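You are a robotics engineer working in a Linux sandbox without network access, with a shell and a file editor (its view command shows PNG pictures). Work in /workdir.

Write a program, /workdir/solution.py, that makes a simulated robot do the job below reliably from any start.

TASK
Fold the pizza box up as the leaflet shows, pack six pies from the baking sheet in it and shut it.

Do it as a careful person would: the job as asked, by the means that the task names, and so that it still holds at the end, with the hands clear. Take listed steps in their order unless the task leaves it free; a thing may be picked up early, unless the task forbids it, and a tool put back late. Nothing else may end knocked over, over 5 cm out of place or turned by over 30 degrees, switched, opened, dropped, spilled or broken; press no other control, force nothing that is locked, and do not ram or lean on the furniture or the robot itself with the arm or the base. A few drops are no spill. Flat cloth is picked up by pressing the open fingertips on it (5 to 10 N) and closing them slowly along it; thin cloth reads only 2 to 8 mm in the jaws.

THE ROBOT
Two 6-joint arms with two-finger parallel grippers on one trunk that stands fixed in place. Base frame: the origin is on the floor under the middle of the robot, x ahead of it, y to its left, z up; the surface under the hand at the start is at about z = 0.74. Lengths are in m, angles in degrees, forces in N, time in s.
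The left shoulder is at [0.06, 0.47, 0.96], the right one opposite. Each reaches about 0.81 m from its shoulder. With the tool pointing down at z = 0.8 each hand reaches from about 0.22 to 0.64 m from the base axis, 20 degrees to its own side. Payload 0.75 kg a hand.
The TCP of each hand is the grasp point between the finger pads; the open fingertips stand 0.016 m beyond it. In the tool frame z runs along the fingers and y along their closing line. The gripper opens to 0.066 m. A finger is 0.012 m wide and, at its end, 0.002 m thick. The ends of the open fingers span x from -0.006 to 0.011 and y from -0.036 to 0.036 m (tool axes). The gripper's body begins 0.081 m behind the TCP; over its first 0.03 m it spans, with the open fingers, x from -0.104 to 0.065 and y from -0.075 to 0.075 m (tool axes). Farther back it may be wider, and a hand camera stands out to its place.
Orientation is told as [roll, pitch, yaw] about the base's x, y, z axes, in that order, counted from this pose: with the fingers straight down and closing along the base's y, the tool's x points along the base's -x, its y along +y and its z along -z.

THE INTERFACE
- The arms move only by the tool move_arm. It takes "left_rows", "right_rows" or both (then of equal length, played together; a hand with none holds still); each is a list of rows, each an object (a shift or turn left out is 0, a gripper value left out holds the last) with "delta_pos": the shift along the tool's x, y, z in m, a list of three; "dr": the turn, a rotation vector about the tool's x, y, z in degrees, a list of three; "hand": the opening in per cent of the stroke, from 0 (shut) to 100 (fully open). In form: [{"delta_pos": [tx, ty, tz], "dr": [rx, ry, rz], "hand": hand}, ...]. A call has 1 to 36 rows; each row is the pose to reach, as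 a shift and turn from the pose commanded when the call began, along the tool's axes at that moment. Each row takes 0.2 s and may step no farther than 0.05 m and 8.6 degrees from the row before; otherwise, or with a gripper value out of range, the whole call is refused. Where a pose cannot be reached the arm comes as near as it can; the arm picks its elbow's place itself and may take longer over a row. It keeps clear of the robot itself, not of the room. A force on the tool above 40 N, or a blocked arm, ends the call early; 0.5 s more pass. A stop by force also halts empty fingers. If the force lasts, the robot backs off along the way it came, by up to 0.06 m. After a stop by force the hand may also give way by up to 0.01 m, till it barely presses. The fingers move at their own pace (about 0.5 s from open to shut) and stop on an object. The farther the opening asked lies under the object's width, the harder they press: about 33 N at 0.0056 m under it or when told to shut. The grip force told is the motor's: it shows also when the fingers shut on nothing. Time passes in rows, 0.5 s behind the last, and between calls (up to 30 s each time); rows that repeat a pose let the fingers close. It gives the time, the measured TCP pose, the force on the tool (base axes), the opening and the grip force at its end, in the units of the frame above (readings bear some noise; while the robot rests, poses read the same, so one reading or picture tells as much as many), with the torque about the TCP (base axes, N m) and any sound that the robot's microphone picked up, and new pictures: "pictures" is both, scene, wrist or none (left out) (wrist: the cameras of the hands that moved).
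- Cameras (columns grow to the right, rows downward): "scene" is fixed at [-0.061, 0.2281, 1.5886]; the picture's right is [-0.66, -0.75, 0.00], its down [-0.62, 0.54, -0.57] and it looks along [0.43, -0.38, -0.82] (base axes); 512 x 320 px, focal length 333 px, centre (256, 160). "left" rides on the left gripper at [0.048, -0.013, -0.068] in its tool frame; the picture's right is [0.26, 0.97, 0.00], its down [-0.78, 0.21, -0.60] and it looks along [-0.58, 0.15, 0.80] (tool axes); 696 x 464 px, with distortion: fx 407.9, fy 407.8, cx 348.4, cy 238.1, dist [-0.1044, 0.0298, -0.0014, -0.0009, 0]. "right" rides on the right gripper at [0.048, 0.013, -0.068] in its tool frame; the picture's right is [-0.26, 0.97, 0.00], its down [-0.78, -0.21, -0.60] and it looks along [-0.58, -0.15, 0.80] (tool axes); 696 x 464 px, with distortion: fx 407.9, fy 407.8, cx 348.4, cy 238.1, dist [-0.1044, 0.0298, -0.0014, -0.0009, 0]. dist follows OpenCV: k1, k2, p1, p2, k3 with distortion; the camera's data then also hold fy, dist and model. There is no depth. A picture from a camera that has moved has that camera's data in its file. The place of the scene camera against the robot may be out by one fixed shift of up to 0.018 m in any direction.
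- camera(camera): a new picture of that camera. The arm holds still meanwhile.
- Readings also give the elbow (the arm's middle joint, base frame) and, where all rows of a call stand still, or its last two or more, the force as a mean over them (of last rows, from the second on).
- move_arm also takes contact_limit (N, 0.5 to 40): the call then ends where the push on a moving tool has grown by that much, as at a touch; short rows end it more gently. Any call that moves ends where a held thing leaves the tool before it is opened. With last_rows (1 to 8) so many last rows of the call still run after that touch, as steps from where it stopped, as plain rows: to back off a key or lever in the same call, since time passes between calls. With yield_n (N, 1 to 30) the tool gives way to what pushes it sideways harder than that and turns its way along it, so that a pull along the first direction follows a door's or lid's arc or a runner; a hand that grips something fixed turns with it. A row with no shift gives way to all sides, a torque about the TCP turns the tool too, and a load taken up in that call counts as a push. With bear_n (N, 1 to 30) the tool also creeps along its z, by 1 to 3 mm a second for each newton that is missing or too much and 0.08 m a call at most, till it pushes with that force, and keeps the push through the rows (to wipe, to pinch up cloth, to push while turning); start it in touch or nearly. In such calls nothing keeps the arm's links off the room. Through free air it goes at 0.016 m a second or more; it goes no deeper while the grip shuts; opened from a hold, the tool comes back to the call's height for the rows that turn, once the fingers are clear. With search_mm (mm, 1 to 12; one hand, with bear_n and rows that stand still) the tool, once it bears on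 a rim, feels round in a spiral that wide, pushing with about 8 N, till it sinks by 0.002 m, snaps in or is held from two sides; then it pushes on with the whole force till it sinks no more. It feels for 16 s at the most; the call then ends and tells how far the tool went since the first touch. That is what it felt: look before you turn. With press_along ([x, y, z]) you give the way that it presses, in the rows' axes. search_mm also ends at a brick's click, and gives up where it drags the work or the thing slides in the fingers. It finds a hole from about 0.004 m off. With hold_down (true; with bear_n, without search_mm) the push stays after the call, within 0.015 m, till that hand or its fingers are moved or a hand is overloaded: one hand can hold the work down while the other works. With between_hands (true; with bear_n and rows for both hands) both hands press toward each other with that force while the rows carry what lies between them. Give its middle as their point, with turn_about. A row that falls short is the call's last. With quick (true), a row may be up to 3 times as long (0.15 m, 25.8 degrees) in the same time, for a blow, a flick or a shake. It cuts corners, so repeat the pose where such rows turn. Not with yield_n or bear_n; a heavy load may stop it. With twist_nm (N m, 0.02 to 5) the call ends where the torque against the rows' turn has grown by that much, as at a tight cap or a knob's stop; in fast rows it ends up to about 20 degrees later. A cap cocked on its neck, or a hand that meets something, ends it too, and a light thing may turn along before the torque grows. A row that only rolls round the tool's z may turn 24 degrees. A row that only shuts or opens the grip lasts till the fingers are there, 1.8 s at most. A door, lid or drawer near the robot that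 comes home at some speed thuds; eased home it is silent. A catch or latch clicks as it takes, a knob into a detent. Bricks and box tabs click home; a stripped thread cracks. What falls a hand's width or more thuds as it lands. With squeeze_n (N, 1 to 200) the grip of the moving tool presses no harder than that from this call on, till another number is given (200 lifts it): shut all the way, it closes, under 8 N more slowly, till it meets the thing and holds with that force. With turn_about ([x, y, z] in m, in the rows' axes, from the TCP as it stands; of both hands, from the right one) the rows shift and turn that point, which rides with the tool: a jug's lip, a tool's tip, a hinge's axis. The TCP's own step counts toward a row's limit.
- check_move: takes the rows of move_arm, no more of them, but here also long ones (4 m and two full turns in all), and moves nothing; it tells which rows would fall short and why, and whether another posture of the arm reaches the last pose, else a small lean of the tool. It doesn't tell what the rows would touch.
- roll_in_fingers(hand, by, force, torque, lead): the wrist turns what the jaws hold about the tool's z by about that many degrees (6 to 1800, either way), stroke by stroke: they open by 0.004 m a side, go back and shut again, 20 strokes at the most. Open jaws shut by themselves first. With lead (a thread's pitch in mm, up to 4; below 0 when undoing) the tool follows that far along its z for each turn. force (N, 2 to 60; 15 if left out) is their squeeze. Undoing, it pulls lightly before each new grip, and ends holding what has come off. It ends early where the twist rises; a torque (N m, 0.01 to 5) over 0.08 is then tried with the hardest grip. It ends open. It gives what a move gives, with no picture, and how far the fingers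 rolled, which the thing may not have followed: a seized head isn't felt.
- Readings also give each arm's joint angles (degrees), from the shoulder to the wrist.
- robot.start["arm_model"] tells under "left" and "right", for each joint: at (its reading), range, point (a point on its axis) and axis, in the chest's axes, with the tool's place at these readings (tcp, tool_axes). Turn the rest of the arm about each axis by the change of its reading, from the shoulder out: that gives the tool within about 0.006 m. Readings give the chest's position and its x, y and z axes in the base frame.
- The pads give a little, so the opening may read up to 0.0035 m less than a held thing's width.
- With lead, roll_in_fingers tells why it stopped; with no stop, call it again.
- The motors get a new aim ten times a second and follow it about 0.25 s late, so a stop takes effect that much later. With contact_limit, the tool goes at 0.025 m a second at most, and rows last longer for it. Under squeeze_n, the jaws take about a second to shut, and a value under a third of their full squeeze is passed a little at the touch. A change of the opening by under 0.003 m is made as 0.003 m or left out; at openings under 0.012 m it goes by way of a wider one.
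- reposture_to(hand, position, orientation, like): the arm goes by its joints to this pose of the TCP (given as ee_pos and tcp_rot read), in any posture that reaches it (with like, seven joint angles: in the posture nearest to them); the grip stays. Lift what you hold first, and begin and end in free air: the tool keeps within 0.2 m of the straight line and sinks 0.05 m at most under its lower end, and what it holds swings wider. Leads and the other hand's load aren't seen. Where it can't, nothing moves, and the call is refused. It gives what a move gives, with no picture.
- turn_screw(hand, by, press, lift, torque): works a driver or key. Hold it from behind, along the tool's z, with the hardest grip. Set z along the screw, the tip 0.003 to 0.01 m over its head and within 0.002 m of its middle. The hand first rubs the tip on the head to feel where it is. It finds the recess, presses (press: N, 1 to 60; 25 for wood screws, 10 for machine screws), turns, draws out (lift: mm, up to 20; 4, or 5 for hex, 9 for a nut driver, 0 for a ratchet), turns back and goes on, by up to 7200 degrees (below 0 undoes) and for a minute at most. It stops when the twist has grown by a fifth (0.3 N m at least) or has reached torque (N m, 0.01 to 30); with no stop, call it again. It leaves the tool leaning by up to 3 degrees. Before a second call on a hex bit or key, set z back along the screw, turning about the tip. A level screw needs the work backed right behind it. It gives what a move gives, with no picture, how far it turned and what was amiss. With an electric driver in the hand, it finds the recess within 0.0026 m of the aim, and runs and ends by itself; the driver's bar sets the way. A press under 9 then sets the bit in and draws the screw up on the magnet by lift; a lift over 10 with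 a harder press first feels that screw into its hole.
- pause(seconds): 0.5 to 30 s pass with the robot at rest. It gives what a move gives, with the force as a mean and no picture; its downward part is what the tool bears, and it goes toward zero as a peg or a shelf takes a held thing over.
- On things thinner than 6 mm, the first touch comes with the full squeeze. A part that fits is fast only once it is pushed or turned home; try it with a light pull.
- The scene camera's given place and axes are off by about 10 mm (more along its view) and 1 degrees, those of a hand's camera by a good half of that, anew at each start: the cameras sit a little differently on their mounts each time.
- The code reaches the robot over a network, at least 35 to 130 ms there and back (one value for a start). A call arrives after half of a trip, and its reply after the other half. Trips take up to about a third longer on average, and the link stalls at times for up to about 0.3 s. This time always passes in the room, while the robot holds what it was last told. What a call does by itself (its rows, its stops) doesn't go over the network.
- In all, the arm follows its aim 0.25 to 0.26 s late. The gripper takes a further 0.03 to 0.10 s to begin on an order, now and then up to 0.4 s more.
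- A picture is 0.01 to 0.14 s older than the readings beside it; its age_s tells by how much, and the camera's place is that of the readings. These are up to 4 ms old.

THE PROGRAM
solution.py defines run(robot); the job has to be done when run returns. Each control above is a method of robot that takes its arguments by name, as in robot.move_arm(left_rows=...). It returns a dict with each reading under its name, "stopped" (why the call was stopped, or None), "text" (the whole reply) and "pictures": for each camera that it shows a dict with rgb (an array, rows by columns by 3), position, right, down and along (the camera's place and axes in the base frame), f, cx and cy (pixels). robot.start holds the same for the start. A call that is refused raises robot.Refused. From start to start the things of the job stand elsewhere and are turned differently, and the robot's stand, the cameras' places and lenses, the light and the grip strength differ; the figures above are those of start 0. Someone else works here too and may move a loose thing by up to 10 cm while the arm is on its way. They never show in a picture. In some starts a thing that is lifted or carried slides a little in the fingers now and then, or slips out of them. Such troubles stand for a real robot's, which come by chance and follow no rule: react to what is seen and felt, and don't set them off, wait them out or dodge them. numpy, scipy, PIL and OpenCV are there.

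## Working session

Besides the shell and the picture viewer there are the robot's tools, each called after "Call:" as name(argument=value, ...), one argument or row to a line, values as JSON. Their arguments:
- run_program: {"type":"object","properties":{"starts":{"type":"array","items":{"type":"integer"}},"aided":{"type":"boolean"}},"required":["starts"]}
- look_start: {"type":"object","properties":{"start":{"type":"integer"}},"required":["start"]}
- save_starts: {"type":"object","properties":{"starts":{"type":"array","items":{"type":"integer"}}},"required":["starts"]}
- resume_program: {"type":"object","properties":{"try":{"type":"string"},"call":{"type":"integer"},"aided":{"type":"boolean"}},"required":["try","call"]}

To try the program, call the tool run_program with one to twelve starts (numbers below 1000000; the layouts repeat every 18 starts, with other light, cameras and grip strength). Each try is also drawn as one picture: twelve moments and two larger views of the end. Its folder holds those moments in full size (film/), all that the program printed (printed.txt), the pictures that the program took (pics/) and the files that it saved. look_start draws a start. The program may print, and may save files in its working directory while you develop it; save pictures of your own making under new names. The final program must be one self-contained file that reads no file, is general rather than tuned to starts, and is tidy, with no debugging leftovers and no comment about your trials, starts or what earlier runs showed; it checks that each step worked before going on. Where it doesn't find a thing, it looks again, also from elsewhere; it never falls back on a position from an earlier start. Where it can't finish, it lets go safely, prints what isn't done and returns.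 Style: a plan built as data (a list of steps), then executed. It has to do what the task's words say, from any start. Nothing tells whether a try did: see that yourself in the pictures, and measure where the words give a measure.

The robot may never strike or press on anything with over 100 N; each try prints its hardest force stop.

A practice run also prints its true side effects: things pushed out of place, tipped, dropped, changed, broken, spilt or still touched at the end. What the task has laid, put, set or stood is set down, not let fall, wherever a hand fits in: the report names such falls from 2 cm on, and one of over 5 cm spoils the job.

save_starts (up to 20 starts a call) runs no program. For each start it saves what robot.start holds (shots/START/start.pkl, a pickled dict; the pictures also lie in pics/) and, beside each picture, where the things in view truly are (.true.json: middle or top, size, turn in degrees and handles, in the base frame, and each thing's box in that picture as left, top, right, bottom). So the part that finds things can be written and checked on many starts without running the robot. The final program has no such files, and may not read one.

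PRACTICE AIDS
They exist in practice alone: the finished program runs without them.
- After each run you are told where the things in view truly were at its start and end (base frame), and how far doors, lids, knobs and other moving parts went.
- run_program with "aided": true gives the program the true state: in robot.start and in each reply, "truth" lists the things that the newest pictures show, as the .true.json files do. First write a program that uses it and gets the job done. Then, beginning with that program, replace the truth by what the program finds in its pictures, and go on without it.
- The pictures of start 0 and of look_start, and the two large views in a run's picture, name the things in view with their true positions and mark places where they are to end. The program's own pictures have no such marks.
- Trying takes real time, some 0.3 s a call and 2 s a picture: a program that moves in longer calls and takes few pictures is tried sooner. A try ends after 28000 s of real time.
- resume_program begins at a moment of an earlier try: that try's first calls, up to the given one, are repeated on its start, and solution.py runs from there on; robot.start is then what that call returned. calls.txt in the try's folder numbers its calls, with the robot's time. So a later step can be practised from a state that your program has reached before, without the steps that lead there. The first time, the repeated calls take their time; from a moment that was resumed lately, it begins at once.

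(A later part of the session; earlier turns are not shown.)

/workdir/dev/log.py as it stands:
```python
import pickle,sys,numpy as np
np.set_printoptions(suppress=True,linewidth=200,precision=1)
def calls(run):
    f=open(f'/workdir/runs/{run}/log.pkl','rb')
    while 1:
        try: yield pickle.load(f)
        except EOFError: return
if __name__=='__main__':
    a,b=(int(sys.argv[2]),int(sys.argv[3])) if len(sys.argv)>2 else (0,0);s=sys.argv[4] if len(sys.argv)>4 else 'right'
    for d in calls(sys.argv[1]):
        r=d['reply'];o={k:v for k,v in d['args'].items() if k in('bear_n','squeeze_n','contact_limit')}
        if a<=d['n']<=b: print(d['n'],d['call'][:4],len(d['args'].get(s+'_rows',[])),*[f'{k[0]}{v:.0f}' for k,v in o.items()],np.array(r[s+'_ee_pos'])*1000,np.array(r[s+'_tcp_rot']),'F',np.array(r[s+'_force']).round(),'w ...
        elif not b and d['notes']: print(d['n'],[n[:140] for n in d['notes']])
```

```bash
cd /workdir && cat src/a_arm.py src/z_dev.py; cat exp/e1.py; cat build.sh final.sh
```

```text
"""Fold a pizza box as its leaflet shows, pack six pies in it and shut it."""
from contextlib import suppress

import cv2
import numpy as np
from scipy.ndimage import gaussian_filter1d, map_coordinates, minimum_filter1d
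from scipy.optimize import least_squares
from scipy.spatial.transform import Rotation as Rot

# ------------------------------------------------------------------ geometry
# Lengths are in mm, angles in degrees, forces in N; poses are 4 x 4 matrices.

X, Y, Z = np.eye(3)
inv, norm = np.linalg.inv, np.linalg.norm


def rot(axis, degrees):
    t = np.radians(degrees)
    k = np.array([[0, -axis[2], axis[1]], [axis[2], 0, -axis[0]], [-axis[1], axis[0], 0]])
    return np.eye(3) + np.sin(t) * k + (1 - np.cos(t)) * k @ k


def pose(rotation=None, place=(0, 0, 0)):
    T = np.eye(4)
    T[:3, 3] = place
    if rotation is not None:
        T[:3, :3] = rotation
    return T


def shift(x=0., y=0., z=0.):
    return pose(place=(x, y, z))


def turn(axis, degrees):
    return pose(rot(axis, degrees))


def about(point, axis, degrees):
    return shift(*point) @ turn(axis, degrees) @ shift(*-point)


def ramp(count):
    return np.arange(1, count + 1) / count


def rotvec(rotation):
    return Rot.from_matrix(rotation[:3, :3]).as_rotvec(degrees=True)


def twist(v):
    return pose(Rot.from_rotvec(v[:3], degrees=True).as_matrix(), v[3:])


def carry(T, points):
    return np.asarray(points, float) @ T[:3, :3].T + T[:3, 3]


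def between(A, B, t):
    turned = Rot.from_rotvec(t * rotvec(A[:3, :3].T @ B[:3, :3]), degrees=True).as_matrix()
    return pose(A[:3, :3] @ turned, A[:3, 3] + t * (B[:3, 3] - A[:3, 3]))


def apart(A, B):
    return norm(A[:3, 3] - B[:3, 3]), norm(rotvec(A[:3, :3].T @ B[:3, :3]))


def yaw_of(T):
    return np.degrees(np.arctan2(T[1, 0], T[0, 0]))


def wrap(degrees):
    return (degrees + 180) % 360 - 180


def unit(v):
    return v / np.maximum(norm(v, axis=-1, keepdims=True), 1e-9)


class Trouble(Exception):
    """A step did not come out as it should."""


# ------------------------------------------------------------------ the arms

DOWN = pose(np.diag([-1., 1, -1]))      # fingers down, closing along y, camera looking along +x
TIP = shift(3.5, 0, 16)                 # the point between the fingertips, in the tool frame
STROKE = 66.
STILL = (np.eye(4), None)               # a step that moves neither hand nor fingers
JOINTS = [0, 1, 3, 4, 5, 6]
STIFFNESS = np.array([2.5, 4.6, 3.8, .9, 1.4, .2])      # N m per degree


def hand_at(x, y, z, yaw=0., pitch=0., roll=0.):
    return shift(x, y, z) @ turn(Z, yaw) @ turn(Y, pitch) @ turn(X, roll) @ DOWN


def row(motion, width):
    hand = {} if width is None else {'hand': float(np.clip(100 * width / STROKE, 0, 100))}
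    return {'delta_pos': (motion[:3, 3] / 1000).tolist(), 'dr': rotvec(motion).tolist(), **hand}


def drive(courses, **options):
    """Play the courses of one or both arms. False if the robot stopped on the way."""
    count, robot = max(map(len, courses.values())), next(iter(courses)).robot
    for first in range(0, count, 36):
        parts = {arm: (course + course[-1:] * count)[first:min(first + 36, count)] for arm, course in courses.items()}
        reply = robot.move_arm(**{arm.side + '_rows': arm.rows(part) for arm, part in parts.items()}, **options)
        for arm, part in parts.items():
            arm.read(reply)
            arm.command = part[-1][0]
            if reply['stopped'] or arm.short:
                arm.command, arm.aim = arm.q.copy(), arm.q.copy()
        if reply['stopped'] or arm.short:
            return False
    return True


class Arm:
    """One arm. Poses are those of the point between its fingertips."""

    def __init__(self, robot, side):
        self.robot, self.side = robot, side
        model, chest = robot.start['arm_model'][side], np.array([0, 0, 960.])
        self.axes = unit(np.array(model['axis'], float)[JOINTS])
        self.points = np.array(model['point'])[JOINTS] * 1000 + chest
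        self.at = np.array(model['at'])[JOINTS]
        self.range = np.array(model['range'])[JOINTS]
        tool = Rot.from_matrix(np.array(model['tool_axes']).T).as_matrix()
        self.tip = pose(tool, np.array(model['tcp']) * 1000 + chest) @ TIP
        self.offsets = np.zeros(6)      # true joint angles less their readings
        self.clicks = 0                 # how many have been heard
        self.read(robot.start)
        shot = robot.start['pictures'][side]
        lens = Rot.from_matrix(np.c_[shot['right'], shot['down'], shot['along']]).as_matrix()
        self.mount = inv(self.pose) @ pose(lens, np.array(shot['position']) * 1000)     # camera on the hand
        self.white = np.ones(3)         # how this camera sees grey
        self.command, self.aim = self.q.copy(), self.q.copy()
        self.sense, self.bias, self.lead = np.zeros(6), np.zeros(6), np.zeros(6)
        self.band = np.array([.16, .7, .4, .12, .25, .14])      # dead band of each joint
        self.doubt = np.array([np.diag([.09, (.3 * b) ** 2]) for b in self.band])

    def forward(self, q, jacobian=False):
        R, t, points, axes = np.eye(3), np.zeros(3), [], []
        for axis, point, angle in zip(self.axes, self.points, q - self.at):
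            points.append(R @ point + t)
            axes.append(R @ axis)
            r = rot(axis, angle)
            t, R = t + R @ (point - r @ point), R @ r
        T = pose(R, t) @ self.tip
        if not jacobian:
            return T
        return T, np.r_[np.cross(axes, T[:3, 3] - np.array(points)).T / 1000, np.array(axes).T]

    def inverse(self, T, q):
        for _ in range(40):
            U, J = self.forward(q, True)
            error = np.r_[(T[:3, 3] - U[:3, 3]) / 1000, np.radians(rotvec(T[:3, :3] @ U[:3, :3].T))]
            if abs(error).max() < 1e-5:
                break
            step = np.degrees(np.linalg.solve(J.T @ J + 1e-5 * np.eye(6), J.T @ error))
            q = q + step * min(1, 20 / abs(step).max())
        return q

    def posture(self, T):
        """The elbow-up joint angles for a pose, or None where it is out of reach."""
        mirror = 1 if self.side == 'right' else -1
        waist = np.degrees(np.arctan2(*(T[:2, 3] - self.points[0, :2])[::-1]))
        q = self.inverse(T, np.array([mirror * waist, 20, 90, 0, 70, mirror * wrap(waist - yaw_of(T @ DOWN))]))
        read = q - self.offsets
        free = (read > self.range[:, 0] + 3).all() and (read < self.range[:, 1] - 3).all() and q[2] > 24
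        return q if free and apart(self.forward(q), T)[0] < .5 else None

    def reaches(self, T, bend=36):
        """Whether the arm gets to a pose with its elbow still bent."""
        q = self.posture(T)
        return q is not None and q[2] > bend

    def read(self, reply):
        side = self.side
        tool = Rot.from_euler('xyz', reply[side + '_tcp_rot'], degrees=True).as_matrix() @ DOWN[:3, :3]
        T = pose(tool, np.array(reply[side + '_ee_pos']) * 1000) @ TIP
        self.q = self.inverse(T, np.array(reply[side + '_joint angles'])[JOINTS])
        self.width, self.grip = reply[side + '_gripper_width'] * 1000, reply[side + '_grip_force']
        self.force, self.reply = np.array(reply[side + '_force']), reply
        self.short = 'out of reach' in reply.get('text', '')
        self.clicks += sum(line.count('click') for line in reply.get('text', '').split('\n') if line.startswith('heard'))
        if reply.get('stopped'):
            self.lead = np.zeros(6)

    @property
    def pose(self):
        return self.forward(self.q + self.offsets)

    @property
    def goal(self):
        return self.forward(self.aim + self.offsets)

    def rows(self, commands):
        """Joint commands, each with an opening, as the rows of a call."""
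        back = TIP @ inv(self.forward(self.command))
        return [row(back @ self.forward(q) @ inv(TIP), width) for q, width in commands]

    def course(self, stops, step=25., angle=6.):
        """Commands through stops (pose, opening, force that the fingertips exert) that allow for give and friction."""
        A, before, commands = self.goal, self.command, []
        for T, width, force in stops:
            far, turned = apart(A, T)
            for t in ramp(int(max(far / step, turned / angle)) + 1):
                q = self.inverse(between(A, T, t), self.aim + self.offsets) - self.offsets
                self.sense = np.clip(self.sense + (q - self.aim) / .06, -1, 1)
                self.aim = q
                give = 0 if force is None else self.forward(q, True)[1][:len(force)].T @ force / STIFFNESS
                command = q + self.bias + self.band * self.sense + give
                far, turned = apart(self.forward(before) @ inv(TIP), self.forward(command) @ inv(TIP))
                commands += [(before + (command - before) * k, width) for k in ramp(int(max(far / 45, turned / 8)) + 1)]
                before = command
            A = T
        return commands

    def follow(self, stops, step=25., angle=6., **options):
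        return drive({self: self.course(stops, step, angle)}, **options)

    def travel(self, poses, width=None, **options):
        """Go through poses in free air, and learn the joints' lag from where the arm comes to rest."""
        self.aim, start = self.q.copy(), self.q.copy()
        if not self.follow([(T, width, None) for T in poses], **options):
            return False
        for j in range(6):
            far = min(abs(self.aim[j] - start[j]), 20)
            self.doubt[j] += np.diag([.0009 + .0006 * far, .0002 * far * self.band[j]])
            if abs(self.sense[j]) == 1:
                h = np.array([1, self.sense[j]])
                gain = self.doubt[j] @ h / (h @ self.doubt[j] @ h + (.06 + .005 * far) ** 2)
                change = gain * np.clip(self.aim[j] - self.q[j], -1.5, 1.5)
                self.bias[j] = np.clip(self.bias[j] + change[0], -1.5, 1.5)
                self.band[j] = np.clip(self.band[j] + change[1], .05, 1.3)
                self.doubt[j] -= np.outer(gain, h @ self.doubt[j])
        return True

    def settle(self, T, width=None, within=2., **options):
        for _ in range(5):
            if not self.travel([T], width, **options):
                return False
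            far, turned = apart(self.pose, T)
            if far < within and turned < within * .4:
                break
        return True

    def swing(self, T):
        """Go by the joints to a pose in free air; this also makes the commanded pose known exactly."""
        q = self.posture(T)
        if q is None:
            raise Trouble('a pose is out of reach')
        q = q - self.offsets
        T = self.forward(q) @ inv(TIP)
        angles = Rot.from_matrix((T @ DOWN)[:3, :3]).as_euler('xyz', degrees=True)
        for _ in range(3):
            self.read(self.robot.reposture_to(hand=self.side, position=(T[:3, 3] / 1000).tolist(),
                                              orientation=angles.tolist(), like=np.insert(q, 2, 0).tolist()))
            if not self.reply['stopped']:
                self.command, self.aim, self.sense, self.lead = q, self.q.copy(), np.zeros(6), np.zeros(6)
                return
        raise Trouble('the arm is blocked')

    def nudge(self, steps, **options):
        """Play steps (motion in the room, opening) from wherever the arm is told to be, also in contact."""
        tool = self.pose @ inv(TIP)
        rows = [row(inv(tool) @ motion @ tool, width) for motion, width in steps]
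        self.read(self.robot.move_arm(**{self.side + '_rows': rows}, **options))
        return not self.reply['stopped']

    def leading(self, load, steps, axes):
        """Add to steps what the soft joints need for the fingertips to exert that load without straying."""
        J = self.forward(self.q, True)[1]
        lead = J @ (J[:3].T @ load / STIFFNESS) * np.r_[[1000 * np.radians(1)] * 3, 1, 1, 1]
        change, self.lead, tips = (lead - self.lead) * axes, lead, self.pose[:3, 3]
        parts = np.minimum(np.arange(1, len(steps) + 1) / 3, 1)[:, None] * np.roll(change, 3)
        return [(shift(*tips) @ twist(part) @ shift(*-tips) @ motion, width) for part, (motion, width) in zip(parts, steps)]

    def bear(self, force, steps, side=np.zeros(3), **options):
        """Play steps while the hand keeps pressing down, and sideways with that force."""
        return self.nudge(self.leading(side - force * Z, steps, [1, 1, 0, 1, 1, 1]), bear_n=force, hold_down=True,
                          press_along=(-self.pose[2, :3]).tolist(), **options)

    def press(self, force, side=np.zeros(3)):
        """Come to bear with that force in stages, as the arm overshoots where it is stiff."""
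        for stage in np.linspace(5, force, int(force / 6) + 1):
            self.bear(stage, [STILL] * 4, side * stage / force)

    def pivot(self, force, sign, axis, degrees, width=None):
        """Keep one fingertip pressed on its spot while the hand turns about it and the jaws go to a width."""
        goal = rot(axis, degrees) @ self.pose[:3, :3]
        for _ in range(3):
            degrees = rotvec(goal @ self.pose[:3, :3].T) @ axis
            tip, way, change = self.finger(sign), -sign * self.pose[:3, 1], 0 if width is None else width - self.width
            share = .5 + .2 * abs(way[2]) * -np.sign(change)     # a leaning hand must not lift the fingertip
            steps = [(about(tip, axis, degrees * t) @ shift(*way * change * share * t), width and self.width + change * t)
                     for t in ramp(int(max(abs(degrees) / 3.5, abs(change) / 3.2)) + 1)]
            if self.bear(force, steps + steps[-1:], squeeze_n=200):
                return
            self.bear(.6 * force, [STILL] * 3)

    def ease(self, steps):
        """Stop pressing in the course of these steps."""
        self.nudge(self.leading(np.zeros(3), steps, 1), squeeze_n=200)

    def rise(self, height, width=None, **options):
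        count = int(height / 22) + 1
        self.nudge([(shift(z=height * (i + 1) / count), width) for i in range(count)], **options)

    def finger(self, sign):
        """Where the tip of one finger is."""
        return carry(self.pose, [0, sign * self.width / 2, 0])

    def shoot(self, width=STROKE):
        self.nudge([(shift(), width)], pictures='wrist', squeeze_n=200)
        return self.reply['pictures'][self.side]


# ---- development only
import pickle, time
np.set_printoptions(suppress=True,linewidth=200,precision=1)
NAMES={'left side':'far side','right side':'near side','left front ear':'far front ear','right front ear':'near front ear','left back ear':'far back ear','right back ear':'near back ear','front wall':'front','wall top':'top','inner wall':'lip','back wall':'back','lid':'lid','lid flap':'flap','left lid wing':'far wing','right lid wing':'near wing'}
def truth(r):
    o={}
    for t in r.get('truth',[]):
        if t['name']=='pizza box': o.update(x=t['centre'][0]*1000,y=t['centre'][1]*1000,z=t['centre'][2]*1000-1.5,yaw=t['yaw']%360-180,tilt=t['tilt'])
        elif 'now' in t: o[NAMES[t['name'][10:]]]=t['now']
    return o
SHOTS=[]
_shoot=Arm.shoot
def _logged(s,*a):
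    shot=_shoot(s,*a)
    pickle.dump(dict(reply=s.reply,side=s.side,offsets=s.offsets,mount=s.mount,white=s.white,box=dict(JOB[0].box) if JOB and JOB[0].box else None),open('shot%03d.pkl'%len(SHOTS),'wb'));SHOTS.append(0)
    return shot
Arm.shoot=_logged
import builtins
def print(*a,**k):
    with open('out.txt','a') as o: builtins.print(*a,file=o,**k)
JOB=[];VERBOSE=0;QUIET=0;WATCH=[]
def report(job,view,box,share,hinges):
    t=truth(view.arm.reply)
    d=np.array([box[k]-t[k] for k in('x','y','z','yaw')]) if 'x' in t else ''
    if not QUIET or share<.5: print(f" look{len(SHOTS)-1} sh{share:.2f} ov{view.overlap(box):.2f} at {box['x']:.0f},{box['y']:.0f},{box['yaw']:.0f} err{d}",*[f"{k}={box[k]:.0f}/{t.get(k)}" for k in hinges])
def show(job,name,tag,A=None):
    A=A or job.right;t=truth(A.reply);b=dict(job.box,**{k:t[k] for k in('x','y','yaw') if k in t})
    keep=job.box;job.box=b;C=job.crease(name);job.box=keep
    T=inv(C)@A.pose;a,o=sorted((carry(inv(C),A.finger(s)) for s in(1,-1)),key=lambda p:p[0])
    print(f"   {tag} in {a[0]:.0f},{a[2]:.1f} out {o[0]:.0f},{o[2]:.1f} l{np.degrees(np.arctan2(T[0,2],-T[2,2])):.0f} F{A.force[0]:.0f},{A.force[1]:.0f},{A.force[2]:.0f} w{A.width:.0f} g{A.grip:.0f} d{b['x']-keep['x']:.0f},{b['y']-keep['y']:.0f},{t.get('yaw',0)-keep['yaw']:.0f} {'t%.0f '%t['tilt'] if t.get('tilt') else ''}a{t.get(name)}",*[f"{k}={t.get(k)}" for k in WATCH],(A.reply['stopped'] or '')[30:60])
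class Counted:
    def __init__(s,robot,n): s.robot,s.n,s.start,s.Refused=robot,n,robot.start,robot.Refused
    def __getattr__(s,k):
        def f(**a):
            s.n+=1;r=getattr(s.robot,k)(**a)
            known=('t:','left_','right_','chest','stops so far','left joints allow','right joints allow')
            notes=[l for l in r['text'].split('\n') if l and not l.startswith(known)]
            with open('log.pkl','ab') as o: pickle.dump(dict(n=s.n,call=k,args=a,notes=notes,reply={k:v for k,v in r.items() if k not in('pictures',)},cmd={A.side:A.command for A in (JOB[0].left,JOB[0].right)} if JOB else None),o)
            if notes and VERBOSE and notes!=['taken']: print('   #',s.n,' | '.join(notes)[:VERBOSE])
            return r
        return f
def play(robot,plan,state=None):
    d=pickle.load(open(state,'rb')) if state else {'n':0}
    if state:
        robot.start.setdefault('arm_model',d['start']['arm_model']);robot.start['pictures']=d['start']['pictures']
    R=Counted(robot,d['n']);job=Job(R);JOB.append(job)
    if state:
        job.__dict__.update(d['job'])
        for A in (job.left,job.right): A.__dict__.update(d[A.side])
    for step,*args in plan:
        print('==',step if isinstance(step,str) else step.__name__,*args,'@',R.n,time.strftime('%H:%M'))
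        f=(lambda *a:job.do(step,*a)) if isinstance(step,str) else lambda *a:step(job,*a)
        try: f(*args)
        except (Trouble,robot.Refused) as e: print('TROUBLE',e);builtins.print('TROUBLE',e,R.n);break
        pickle.dump(dict(n=R.n,start=d.get('start',robot.start),job={k:v for k,v in job.__dict__.items() if k not in('robot','left','right')},
            **{A.side:{k:v for k,v in A.__dict__.items() if k!='robot'} for A in(job.left,job.right)}),open(f'state{R.n}.pkl','wb'))
    print('== end @',R.n)
def watch(job,*a): WATCH[:]=a

def known(job,*names):
    """take the box from the truth"""
    job.right.shoot(job.right.width);t=truth(job.right.reply)
    job.box.update({k:t[k] for k in ('yaw',)+names if k in t},x=t['x']+1.5,y=t['y']+3)
    print('   known',{k:round(v) for k,v in t.items()})
def lidshow(job,tag,A=None):
    A=A or job.right;t=truth(job.robot.camera(camera='scene'));t.update(truth(A.reply))
    print('  ',tag,'tip',carry(inv(job.level()),A.pose[:3,3]).round(),'F',A.force.round(),f'w{A.width:.0f}',*[f'{k}={t[k]:.0f}' for k in('x','y','yaw','tilt','back','lid','flap','far wing','near wing') if k in t],(A.reply['stopped'] or '')[30:60])
def pieshow(job,A,pies):
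    T=np.array([t['centre'] for t in A.reply.get('truth',[]) if t['name']=='pie']).reshape(-1,3)*1000
    if isinstance(pies,str):
        p=A.pose[:3,3];d=(T[norm(T-p,axis=1).argmin()]-p).round(1) if len(T) else ''
        print('   ',pies,A.side,p.round(),f'w{A.width:.1f} g{A.grip:.1f}',d,(A.reply['stopped'] or '')[30:60])
    else: print('    pies',*[(str((p-T[norm(T[:,:2]-p,axis=1).argmin(),:2]).round()) if len(T) else str(p.round())) for p in pies])
def run(robot):
    global VERBOSE,QUIET
    VERBOSE=70
    play(robot,PLAN)
#!/bin/sh
# build.sh [experiment.py] : solution.py with the development helpers
cd /workdir; cat src/[a-y]_*.py src/z_dev.py "$@" > solution.py; python3 -c "import ast;ast.parse(open('solution.py').read())"
#!/bin/sh
# final.sh : solution.py without the development helpers
cd /workdir; cat src/[a-y]_*.py | grep -v '# DEV' > solution.py; python3 -c "import ast;ast.parse(open('solution.py').read())"
```

```bash
cd /workdir/dev && cat ang.py && ls; cd ..; ls runs | tail -15; ls runs/080_start84 | head -60
```

```text
# changes of some angles through a run: ang.py RUN from-step names...
from lib import *
from log import calls
import re
names=sys.argv[3:]
for run in sys.argv[1].split(','):
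    txt=open(f'/workdir/runs/{run}/out.txt').read()
    marks={int(m[2]):m[1] for m in re.finditer(r'== (.*) @ (\d+)',txt)}
    a=[k for k,v in marks.items() if v.startswith(sys.argv[2])]
    if not a: continue
    t={};last=None;print('\n'+run,end=' ')
    for d in calls(run):
        t.update(truth(d['reply']))
        if d['n']<a[0]: continue
        now=np.array([t.get(k,0) for k in names])
        if last is None or abs(now-last).max()>3: print(d['n'],'/'.join('%.0f'%v for v in now),end='; ');last=now
        if d['n'] in marks and not marks[d['n']].startswith('move'): print('<'+marks[d['n']].replace('raise_flap ','')[:9]+'>',end=' ')
L0.pkl
ang.py
base0.py
base1.py
base2.py
boxposes.npy
cal0.pkl
cal2.pkl
cal7.pkl
design.py
dip.pkl
dip.py
ed.py
fake.py
fing.py
fing2.py
flat.py
geo.py
haz.pkl
haz.py
hy.py
hy2.py
kin.py
lag.py
lay.py
lib.py
log.py
outl.py
ovb.py
pies.pkl
pr.py
pries.py
reg.py
st.py
sweep.py
t1.py
t10.py
t11.py
t12.py
t13.py
t14.py
t15.py
t2.py
t3.py
t4.py
t5.py
t6.py
t7.py
t8.py
t9.py
top.py
tr.py
var.py
vis0.py
vt.py
079_start68
079_start69
079_start71
080_start54
080_start55
080_start59
080_start76
080_start78
080_start79
080_start81
080_start82
080_start83
080_start84
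080_start88
080_start89
calls.txt
film
film.png
log.pkl
out.txt
pics
printed.txt
shot000.pkl
shot001.pkl
shot002.pkl
shot003.pkl
shot004.pkl
shot005.pkl
shot006.pkl
shot007.pkl
shot008.pkl
shot009.pkl
shot010.pkl
shot011.pkl
shot012.pkl
shot013.pkl
shot014.pkl
shot015.pkl
shot016.pkl
shot017.pkl
shot018.pkl
shot019.pkl
shot020.pkl
shot021.pkl
shot022.pkl
shot023.pkl
shot024.pkl
shot025.pkl
shot026.pkl
shot027.pkl
shot028.pkl
shot029.pkl
shot030.pkl
shot031.pkl
shot032.pkl
shot033.pkl
shot034.pkl
shot035.pkl
shot036.pkl
shot037.pkl
shot038.pkl
shot039.pkl
shot040.pkl
shot041.pkl
shot042.pkl
shot043.pkl
shot044.pkl
shot045.pkl
shot046.pkl
shot047.pkl
shot048.pkl
shot049.pkl
shot050.pkl
shot051.pkl
shot052.pkl
```

```bash
cd /workdir && for s in 54 55 59 76 78 79 81 82 83 84 88 89; do echo "--- $s"; sed -n '/== shut_lid/,$p' runs/080_start$s/out.txt | grep -v '^ look' | cut -c1-170 | head -16 | sed -e 's/tip\[/[/; s/far wing/fw/; s/near wing/nw/; s/tilt=0 //' | sed -n '2p;3p;7,13p' | cut -c1-150; done
```

```text
--- 54
   hold 46 [-102.1   54.3   37.4] 1.8 [ 0.3 -4.1 13.7]
   [ 15.  15. -70. 165.   0.] tip [-100. -312.   82.] F [ 1. -1.  2.] w66 x=396 y=-240 yaw=-1 lid=17 flap=104 nw=62 
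   [ 68.  50. -87.  95.   0.] tip [-120.  -84.  138.] F [-3. -4.  1.] w66 x=396 y=-240 yaw=-1 back=76 lid=40 flap=104 nw=62 
   [ 68.  50. -87.  95.  42.] tip [-108.  -60.  143.] F [ 4.  2. -0.] w66 x=396 y=-240 yaw=-1 back=74 lid=40 flap=104 nw=62 
   [ 68.  50. -46.  95.  42.] tip [-75. -62. 135.] F [-6. -3. -1.] w66 x=400 y=-237 yaw=1 back=74 lid=42 flap=104 nw=88 
   [ 76.  57. -46.  92.  42.] tip [-74. -37. 118.] F [-6. -2.  3.] w66 x=400 y=-237 yaw=1 back=82 lid=48 flap=104 nw=90 
   [ 82.  64. -46.  88.  42.] tip [-74. -19. 101.] F [-6. -3.  4.] w66 x=400 y=-237 yaw=1 back=90 lid=52 
   [ 82.  64. -78.  88.  42.] tip [-100.  -18.  109.] F [ 4.  3. -1.] w66 x=400 y=-237 yaw=1 back=90 lid=48 nw=87 
   down tip [-103.  -19.   57.] F [1. 3. 6.] w66 x=399 y=-236 yaw=1 back=90 lid=83 nw=88 
--- 55
   hold 46 [-103.4   52.3   37.4] 2.2 [ 0.7 -2.8 13. ]
   [ 15.  15. -70. 165.   0.] tip [-102. -309.   81.] F [0. 2. 0.] w66 x=397 y=-230 yaw=-2 lid=18 flap=104 nw=57 
   [ 68.  50. -87.  95.   0.] tip [-120.  -85.  137.] F [-4. -4.  1.] w66 x=397 y=-230 yaw=-2 back=74 lid=41 flap=104 nw=57 
   [ 68.  50. -87.  95.  42.] tip [-109.  -61.  142.] F [2. 1. 1.] w66 x=397 y=-230 yaw=-2 back=73 lid=41 flap=104 nw=57 
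   [ 68.  50. -46.  95.  42.] tip [-78. -60. 133.] F [-12.  -4.   1.] w66 x=409 y=-221 yaw=2 back=71 lid=43 flap=104 nw=71 
   [ 76.  57. -46.  92.  42.] tip [-74. -37. 117.] F [-9. -5.  4.] w66 x=409 y=-221 yaw=2 back=78 lid=50 nw=79 
   # 1067 stopped in row 6 (right hand): the force on the tool passed its limit 
   [ 82.  64. -46.  88.  42.] tip [-69. -34. 116.] F [ 0. -1.  4.] w66 x=413 y=-218 yaw=3 back=79 lid=50 nw=80  the force on the tool passed 
   [ 82.  64. -78.  88.  42.] tip [-82. -30. 115.] F [ 9. -7.  8.] w66 x=416 y=-218 yaw=2 back=80 lid=49 nw=78 
--- 59
   hold 46 [-104.3   52.7   38.2] 1.8 [ 2.5 -6.2 12.5]
   [ 15.  15. -70. 165.   0.] tip [-103. -310.   80.] F [ 0. -0.  2.] w66 x=394 y=-236 yaw=0 lid=20 flap=104 nw=62 
   [ 68.  50. -87.  95.   0.] tip [-120.  -84.  135.] F [-3. -3. -0.] w66 x=394 y=-236 yaw=0 back=73 lid=46 flap=104 nw=62 
   [ 68.  50. -87.  95.  42.] tip [-109.  -61.  140.] F [4. 2. 0.] w66 x=394 y=-236 yaw=0 back=71 lid=46 flap=104 nw=62 
   [ 68.  50. -46.  95.  42.] tip [-74. -60. 132.] F [-7. -2.  1.] w66 x=394 y=-236 yaw=0 back=73 lid=47 flap=104 nw=99 
   [ 76.  57. -46.  92.  42.] tip [-73. -37. 115.] F [-7. -3.  3.] w66 x=394 y=-236 yaw=0 back=80 lid=54 flap=104 nw=100 
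   [ 82.  64. -46.  88.  42.] tip [-74. -18. 101.] F [-7. -3.  4.] w66 x=394 y=-236 yaw=0 back=88 lid=58 
   [ 82.  64. -78.  88.  42.] tip [-99. -18. 104.] F [ 4.  4. -2.] w66 x=394 y=-236 yaw=0 back=89 lid=55 nw=88 
   down tip [-105.  -21.   53.] F [2. 1. 5.] w66 x=394 y=-237 yaw=0 back=90 lid=87 nw=88 
--- 76
   hold 46 [-103.8   53.3   37.7] 1.9 [ 1.8 -5.5 13.4]
   [ 15.  15. -70. 165.   0.] tip [-104. -310.   78.] F [ 0. -2.  1.] w66 x=391 y=-236 yaw=1 lid=17 flap=100 nw=62 
   [ 68.  50. -87.  95.   0.] tip [-119.  -86.  134.] F [-4. -2.  0.] w66 x=391 y=-236 yaw=1 back=75 lid=39 flap=100 nw=62 
   [ 68.  50. -87.  95.  42.] tip [-110.  -62.  137.] F [ 5.  2. -0.] w66 x=391 y=-236 yaw=1 back=74 lid=39 nw=62 
   [ 68.  50. -46.  95.  42.] tip [-73. -61. 132.] F [-6. -2. -1.] w66 x=393 y=-234 yaw=2 back=74 lid=41 nw=95 
   [ 76.  57. -46.  92.  42.] tip [-72. -36. 115.] F [-6. -4.  3.] w66 x=393 y=-234 yaw=2 back=82 lid=48 nw=98 
   [ 82.  64. -46.  88.  42.] tip [-72. -18. 100.] F [-7. -4.  3.] w66 x=393 y=-234 yaw=2 back=90 lid=51 nw=99 
   [ 82.  64. -78.  88.  42.] tip [-99. -20. 103.] F [ 4.  5. -1.] w66 x=393 y=-234 yaw=2 back=90 lid=49 nw=88 
   down tip [-104.  -22.   53.] F [2. 3. 5.] w66 x=393 y=-236 yaw=2 back=90 lid=86 nw=88 
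--- 78
   hold 46 [-103.3   54.2   39.1] 1.8 [ 0.5 -1.  14.1]
   [ 15.  15. -70. 165.   0.] tip [-103. -309.   79.] F [-0. -1.  2.] w66 x=403 y=-227 yaw=-1 lid=17 flap=99 nw=62 
   [ 68.  50. -87.  95.   0.] tip [-121.  -86.  133.] F [-3. -3.  0.] w66 x=403 y=-227 yaw=-1 back=78 lid=39 flap=99 nw=62 
   [ 68.  50. -87.  95.  42.] tip [-110.  -62.  139.] F [ 4.  2. -1.] w66 x=403 y=-227 yaw=-1 back=76 lid=39 flap=99 nw=62 
   [ 68.  50. -46.  95.  42.] tip [-75. -62. 131.] F [-7. -3.  0.] w66 x=411 y=-222 yaw=2 back=76 lid=40 flap=99 nw=84 
   [ 76.  57. -46.  92.  42.] tip [-73. -38. 115.] F [-6. -5.  3.] w66 x=411 y=-222 yaw=2 back=84 lid=45 flap=99 nw=88 
   [ 82.  64. -46.  88.  42.] tip [-74. -21.  98.] F [-6. -4.  3.] w66 x=411 y=-222 yaw=2 back=90 lid=52 nw=88 
   [ 82.  64. -78.  88.  42.] tip [-99. -20. 105.] F [5. 5. 0.] w66 x=411 y=-222 yaw=2 back=90 lid=49 nw=88 
   down tip [-104.  -22.   51.] F [2. 2. 5.] w66 x=411 y=-224 yaw=1 back=90 lid=87 nw=88 
--- 79
   hold 46 [-102.5   53.8   38.5] 1.9 [ 3.4 -7.1 10.7]
   [ 15.  15. -70. 165.   0.] tip [-105. -311.   76.] F [0. 0. 2.] w66 x=393 y=-237 yaw=2 lid=18 flap=98 nw=54 
   [ 68.  50. -87.  95.   0.] tip [-120.  -85.  133.] F [-3. -1.  0.] w66 x=393 y=-237 yaw=2 lid=41 flap=98 nw=54 
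   [ 68.  50. -87.  95.  42.] tip [-109.  -61.  135.] F [3. 1. 0.] w66 x=393 y=-237 yaw=2 lid=41 flap=98 nw=54 
   [ 68.  50. -46.  95.  42.] tip [-77. -60. 129.] F [-12.  -3.   3.] w66 x=408 y=-226 yaw=7 lid=42 flap=98 nw=66 
   [ 76.  57. -46.  92.  42.] tip [-73. -39. 114.] F [-11.  -9.   9.] w66 x=411 y=-224 yaw=7 back=79 lid=50 flap=98 nw=70 
   # 1165 stopped in row 5 (right hand): the force on the tool passed its limit 
   [ 82.  64. -46.  88.  42.] tip [-67. -37. 113.] F [2. 0. 3.] w66 x=414 y=-221 yaw=8 back=80 lid=49 nw=73  the force on the tool passed 
   [ 82.  64. -78.  88.  42.] tip [-80. -34. 112.] F [12. -8.  6.] w66 x=409 y=-231 yaw=3 back=82 lid=49 nw=67 
--- 81
   hold 46 [-102.5   52.7   38.1] 2.0 [ 3.6 -8.2 13.8]
   [ 15.  15. -70. 165.   0.] tip [-101. -311.   79.] F [ 1. -1.  2.] w66 x=394 y=-235 yaw=-3 lid=19 flap=101 nw=63 
   [ 68.  50. -87.  95.   0.] tip [-119.  -85.  135.] F [-3. -3.  0.] w66 x=394 y=-235 yaw=-3 back=74 lid=40 flap=101 nw=63 
   [ 68.  50. -87.  95.  42.] tip [-109.  -60.  140.] F [5. 2. 0.] w66 x=394 y=-235 yaw=-3 back=73 lid=40 nw=63 
   [ 68.  50. -46.  95.  42.] tip [-72. -61. 133.] F [-6. -3. -0.] w66 x=395 y=-235 yaw=-2 back=73 lid=42 nw=97 
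   [ 76.  57. -46.  92.  42.] tip [-72. -35. 116.] F [-5. -4.  2.] w66 x=395 y=-235 yaw=-2 back=81 lid=49 nw=98 
   [ 82.  64. -46.  88.  42.] tip [-72. -18. 101.] F [-7. -3.  4.] w66 x=395 y=-235 yaw=-2 back=90 lid=51 nw=99 
   [ 82.  64. -78.  88.  42.] tip [-99. -18. 105.] F [ 4.  4. -2.] w66 x=395 y=-235 yaw=-2 back=90 lid=49 nw=87 
   down tip [-103.  -21.   53.] F [2. 1. 5.] w66 x=396 y=-238 yaw=-2 back=90 lid=87 nw=88 
--- 82
   hold 46 [-106.7   55.6   39.3] 1.9 [ 1.6 -4.5 16.1]
   [ 15.  15. -70. 165.   0.] tip [-103. -309.   80.] F [0. 0. 2.] w66 x=390 y=-226 yaw=-1 lid=19 flap=103 nw=62 
   [ 68.  50. -87.  95.   0.] tip [-119.  -86.  135.] F [-3. -3.  1.] w66 x=390 y=-226 yaw=-1 back=70 lid=40 flap=103 nw=62 
   [ 68.  50. -87.  95.  42.] tip [-109.  -61.  140.] F [ 5.  2. -0.] w66 x=390 y=-226 yaw=-1 back=69 lid=40 nw=62 
   [ 68.  50. -46.  95.  42.] tip [-77. -60. 131.] F [-11.  -3.   1.] w66 x=400 y=-216 yaw=4 back=66 lid=44 nw=79 
   [ 76.  57. -46.  92.  42.] tip [-73. -36. 116.] F [-7. -4.  3.] w66 x=400 y=-216 yaw=4 back=72 lid=53 nw=87 
   [ 82.  64. -46.  88.  42.] tip [-72. -19. 100.] F [-5. -3.  4.] w66 x=400 y=-216 yaw=4 back=81 lid=56 nw=90 
   [ 82.  64. -78.  88.  42.] tip [-98. -19. 106.] F [ 5.  3. -2.] w66 x=400 y=-216 yaw=4 back=83 lid=52 nw=86 
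   down tip [-104.  -21.   56.] F [1. 2. 7.] w66 x=401 y=-221 yaw=3 back=90 lid=83 nw=88 
--- 83
   hold 46 [-102.8   53.9   39. ] 1.8 [ 3.1 -8.5 14.1]
   [ 15.  15. -70. 165.   0.] tip [-101. -311.   80.] F [ 1. -1.  2.] w65 x=398 y=-226 yaw=-2 flap=103 nw=63 
   [ 68.  50. -87.  95.   0.] tip [-118.  -84.  137.] F [-3. -3. -0.] w65 x=398 y=-226 yaw=-2 back=77 lid=38 flap=103 nw=63 
   [ 68.  50. -87.  95.  42.] tip [-109.  -60.  140.] F [ 4.  3. -1.] w66 x=398 y=-226 yaw=-2 back=76 lid=38 nw=63 
   [ 68.  50. -46.  95.  42.] tip [-74. -60. 134.] F [-7. -2. -1.] w66 x=398 y=-226 yaw=-2 back=76 lid=40 nw=100 
   [ 76.  57. -46.  92.  42.] tip [-72. -34. 117.] F [-7. -4.  3.] w66 x=398 y=-226 yaw=-2 back=85 lid=45 nw=102 
   [ 82.  64. -46.  88.  42.] tip [-72. -18. 102.] F [-9. -6.  7.] w66 x=398 y=-226 yaw=-2 back=90 lid=52 nw=102 
   [ 82.  64. -78.  88.  42.] tip [-99. -19. 106.] F [ 3.  3. -2.] w66 x=398 y=-226 yaw=-2 back=90 lid=50 nw=88 
   down tip [-105.  -21.   52.] F [1. 2. 4.] w66 x=399 y=-228 yaw=-2 back=90 lid=86 nw=88 
--- 84
   hold 46 [-103.3   53.4   38.7] 1.9 [ 0.3  0.  14.2]
   [ 15.  15. -70. 165.   0.] tip [-100. -311.   79.] F [ 0. -1.  3.] w66 x=401 y=-235 yaw=-1 lid=27 flap=99 nw=59 
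   [ 68.  50. -87.  95.   0.] tip [-115.  -83.  138.] F [-4. -3. -0.] w66 x=401 y=-235 yaw=-1 back=66 lid=51 flap=99 nw=59 
   [ 68.  50. -87.  95.  42.] tip [-107.  -60.  141.] F [4. 2. 0.] w66 x=401 y=-235 yaw=-1 back=65 lid=51 flap=99 nw=59 
   [ 68.  50. -46.  95.  42.] tip [-70. -59. 136.] F [-8. -4.  1.] w66 x=410 y=-227 yaw=3 back=62 lid=55 flap=99 nw=88 
   [ 76.  57. -46.  92.  42.] tip [-64. -41. 124.] F [-16. -13.  18.] w66 x=411 y=-226 yaw=3 back=67 lid=59 flap=98 nw=96 
   # 1059 stopped in row 5 (right hand): the force on the tool passed its limit 
   [ 82.  64. -46.  88.  42.] tip [-59. -36. 122.] F [0. 2. 4.] w66 x=415 y=-223 yaw=4 back=68 lid=58 nw=100  the force on the tool passed 
   [ 82.  64. -78.  88.  42.] tip [-72. -33. 122.] F [14. -8. 12.] w66 x=411 y=-226 yaw=2 tilt=3 back=71 lid=58 nw=99 
--- 88
   hold 46 [-102.7   52.8   37.1] 1.8 [ 2.5 -7.9 13.6]
   [ 15.  15. -70. 165.   0.] tip [-103. -310.   82.] F [-0. -0.  3.] w66 x=391 y=-235 yaw=-1 lid=18 flap=104 nw=61 
   [ 68.  50. -87.  95.   0.] tip [-121.  -86.  136.] F [-4. -4.  1.] w66 x=391 y=-235 yaw=-1 lid=40 flap=104 nw=61 
   [ 68.  50. -87.  95.  42.] tip [-109.  -61.  142.] F [ 4.  2. -1.] w66 x=391 y=-235 yaw=-1 lid=40 flap=103 nw=61 
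   [ 68.  50. -46.  95.  42.] tip [-75. -62. 133.] F [-6. -3. -0.] w66 x=391 y=-235 yaw=-1 lid=42 flap=103 nw=94 
   [ 76.  57. -46.  92.  42.] tip [-73. -38. 117.] F [-5. -4.  2.] w66 x=391 y=-235 yaw=-1 back=81 lid=48 flap=103 nw=97 
   [ 82.  64. -46.  88.  42.] tip [-73. -20. 101.] F [-6. -4.  4.] w66 x=391 y=-235 yaw=-1 back=90 lid=51 flap=103 nw=98 
   [ 82.  64. -78.  88.  42.] tip [-100.  -19.  107.] F [ 4.  4. -2.] w66 x=391 y=-235 yaw=-1 back=90 lid=48 flap=103 nw=87 
   down tip [-105.  -22.   58.] F [2. 1. 6.] w66 x=392 y=-232 yaw=-1 back=90 lid=82 flap=103 nw=88 
--- 89
   hold 46 [-102.5   52.7   38.1] 1.9 [-2.1  4.8 15.9]
   [ 15.  15. -70. 165.   0.] tip [-102. -310.   79.] F [ 0. -2.  2.] w66 x=399 y=-237 yaw=-3 lid=20 flap=98 nw=54 
   [ 68.  50. -87.  95.   0.] tip [-120.  -84.  133.] F [-4. -3.  1.] w66 x=399 y=-237 yaw=-3 lid=43 flap=98 nw=54 
   [ 68.  50. -87.  95.  42.] tip [-109.  -61.  139.] F [ 3.  3. -1.] w66 x=399 y=-237 yaw=-3 lid=43 flap=98 nw=54 
   [ 68.  50. -46.  95.  42.] tip [-78. -61. 130.] F [-13.  -4.   3.] w66 x=414 y=-229 yaw=2 lid=45 flap=98 nw=64 
   [ 76.  57. -46.  92.  42.] tip [-75. -40. 116.] F [-17. -14.  17.] w66 x=415 y=-228 yaw=2 back=79 lid=50 flap=98 nw=70 
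   # 1126 stopped in row 5 (right hand): the force on the tool passed its limit 
   [ 82.  64. -46.  88.  42.] tip [-68. -38. 115.] F [-1. -0.  4.] w66 x=420 y=-224 yaw=3 back=79 lid=49 nw=74  the force on the tool passed 
   [ 82.  64. -78.  88.  42.] tip [-80. -32. 114.] F [12. -7.  7.] w66 x=422 y=-225 yaw=1 back=81 lid=49 nw=66 
```

```bash
cd /workdir/dev && python3 ang.py 080_start84,080_start79,080_start89,080_start83 'fold_ear far back ear square' 'far back ear' 'near back ear' back lid 2>&1 | cut -c1-1500
```

```text
080_start84 782 75/68/-0/0; <fold_ear > 791 81/68/0/-0; 792 102/68/0/-0; 793 136/68/0/-0; 794 154/68/0/-0; 796 134/68/0/-0; 797 92/68/0/-0; <fold_ear > 810 92/82/0/-0; 811 92/99/0/-0; 812 91/128/0/-0; 813 91/141/0/-0; 815 91/129/0/-0; 816 91/88/0/-0; 818 91/85/-0/0; <raise_bac> 844 91/84/0/15; 846 91/84/0/26; 848 91/84/0/21; 851 91/84/0/15; 853 91/84/0/60; 856 91/84/0/30; 868 91/84/16/27; <pack> <shut_lid> 1047 91/86/16/33; 1049 91/88/16/45; 1051 91/88/16/51; 1052 91/88/66/51; 1055 91/88/62/55; 1057 91/108/62/59; 1058 91/108/67/59; 1061 91/108/71/58; 1071 91/108/70/54; 1072 91/108/59/46; 1075 91/108/22/26; 1077 91/90/22/26; 1104 91/90/22/32; 1106 91/90/22/44; 1108 91/90/65/49; 1112 91/90/61/52; 1114 91/109/61/59; 1115 91/109/66/59; 1118 91/109/70/58; 1129 92/109/57/45; <press_lid> 1130 91/109/64/53; 1132 91/109/22/27; 1133 91/90/22/27; <end> 
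080_start79 859 71/71/-0/0; <fold_ear > 868 84/71/0/-0; 869 107/71/0/-0; 870 138/71/0/-0; 871 156/71/0/-0; 873 138/71/0/-0; 874 93/71/0/-0; <fold_ear > 887 93/80/0/-0; 888 93/99/0/-0; 889 93/125/0/-0; 890 93/138/0/-0; 892 93/126/0/-0; 893 93/83/0/-0; <raise_bac> 914 93/83/-0/11; 921 93/83/-0/4; 923 93/83/-0/50; 924 93/83/-0/54; 926 93/83/-0/18; 938 93/84/24/18; <pack> <shut_lid> 1151 93/84/24/21; 1153 93/86/24/26; 1155 93/88/24/36; 1157 93/89/24/41; 1163 93/89/24/50; 1164 93/89/79/50; 1169 93/89/83/48; 1178 93/88/70/40; 1181 93/84/32/24; 1213 93/88/32/36; 1215 93/88/32/40; 1221 93/88/32/52; 1222 93/88/76/52; 1225 93/90/90/38; 1229 97/90/91/38; 1231 93/90/90/43; 1236 93/90/74/39; <end> 
080_start89 804 63/69/-0/0; <fold_ear > 813 82/69/0/-0; 814 104/69/0/-0; 815 137/69/0/-0; 816 156/69/0/-0; 818 138/69/0/-0; 819 93/69/0/-0; <fold_ear > 834 93/77/0/-0; 835 93/96/0/-0; 836 93/126/0/-0; 837 93/140/0/-0; 839 93/127/0/-0; 840 93/83/0/-0; <raise_bac> 869 93/83/-0/12; 871 93/87/-0/13; 874 93/87/-0/9; 876 93/88/-0/4; 878 93/88/-0/54; 881 93/85/-0/21; 893 93/84/22/20; <pack> <shut_lid> 1112 93/84/22/24; 1114 93/86/22/28; 1116 93/86/22/39; 1118 93/89/22/43; 1124 93/89/22/50; 1125 93/89/79/50; 1131 93/90/89/52; 1134 93/90/90/75; 1136 93/90/90/79; 1138 93/90/90/76; 1139 93/90/71/57; <press_lid> 1142 93/90/48/44; 1145 93/86/48/44; <end> 
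080_start83 823 61/68/-0/0; <fold_ear > 833 85/68/0/-0; 834 108/68/0/-0; 835 138/68/0/-0; 836 156/68/0/-0; 838 139/68/0/-0; 839 94/68/0/-0; <fold_ear > 852 94/80/0/-0; 853 94/98/0/-0; 854 94/130/0/-0; 855 94/144/0/-0; 857 94/129/0/-0; 858 94/86/0/-0; <raise_bac> 887 94/86/0/11; 894 94/86/0/3; 896 94/86/0/48; 899 94/86/0/19; 911 93/87/24/17; <pack> <shut_lid> 1076 93/86/24/25; 1078 93/86/66/34; 1080 93/86/77/38; 1086 93/86/85/45; 1088 93/86/90/52; 1096 93/86/90/76; 1098 93/86/90/86; <press_lid> 1107 93/86/90/91; <withdraw> <end> 
```

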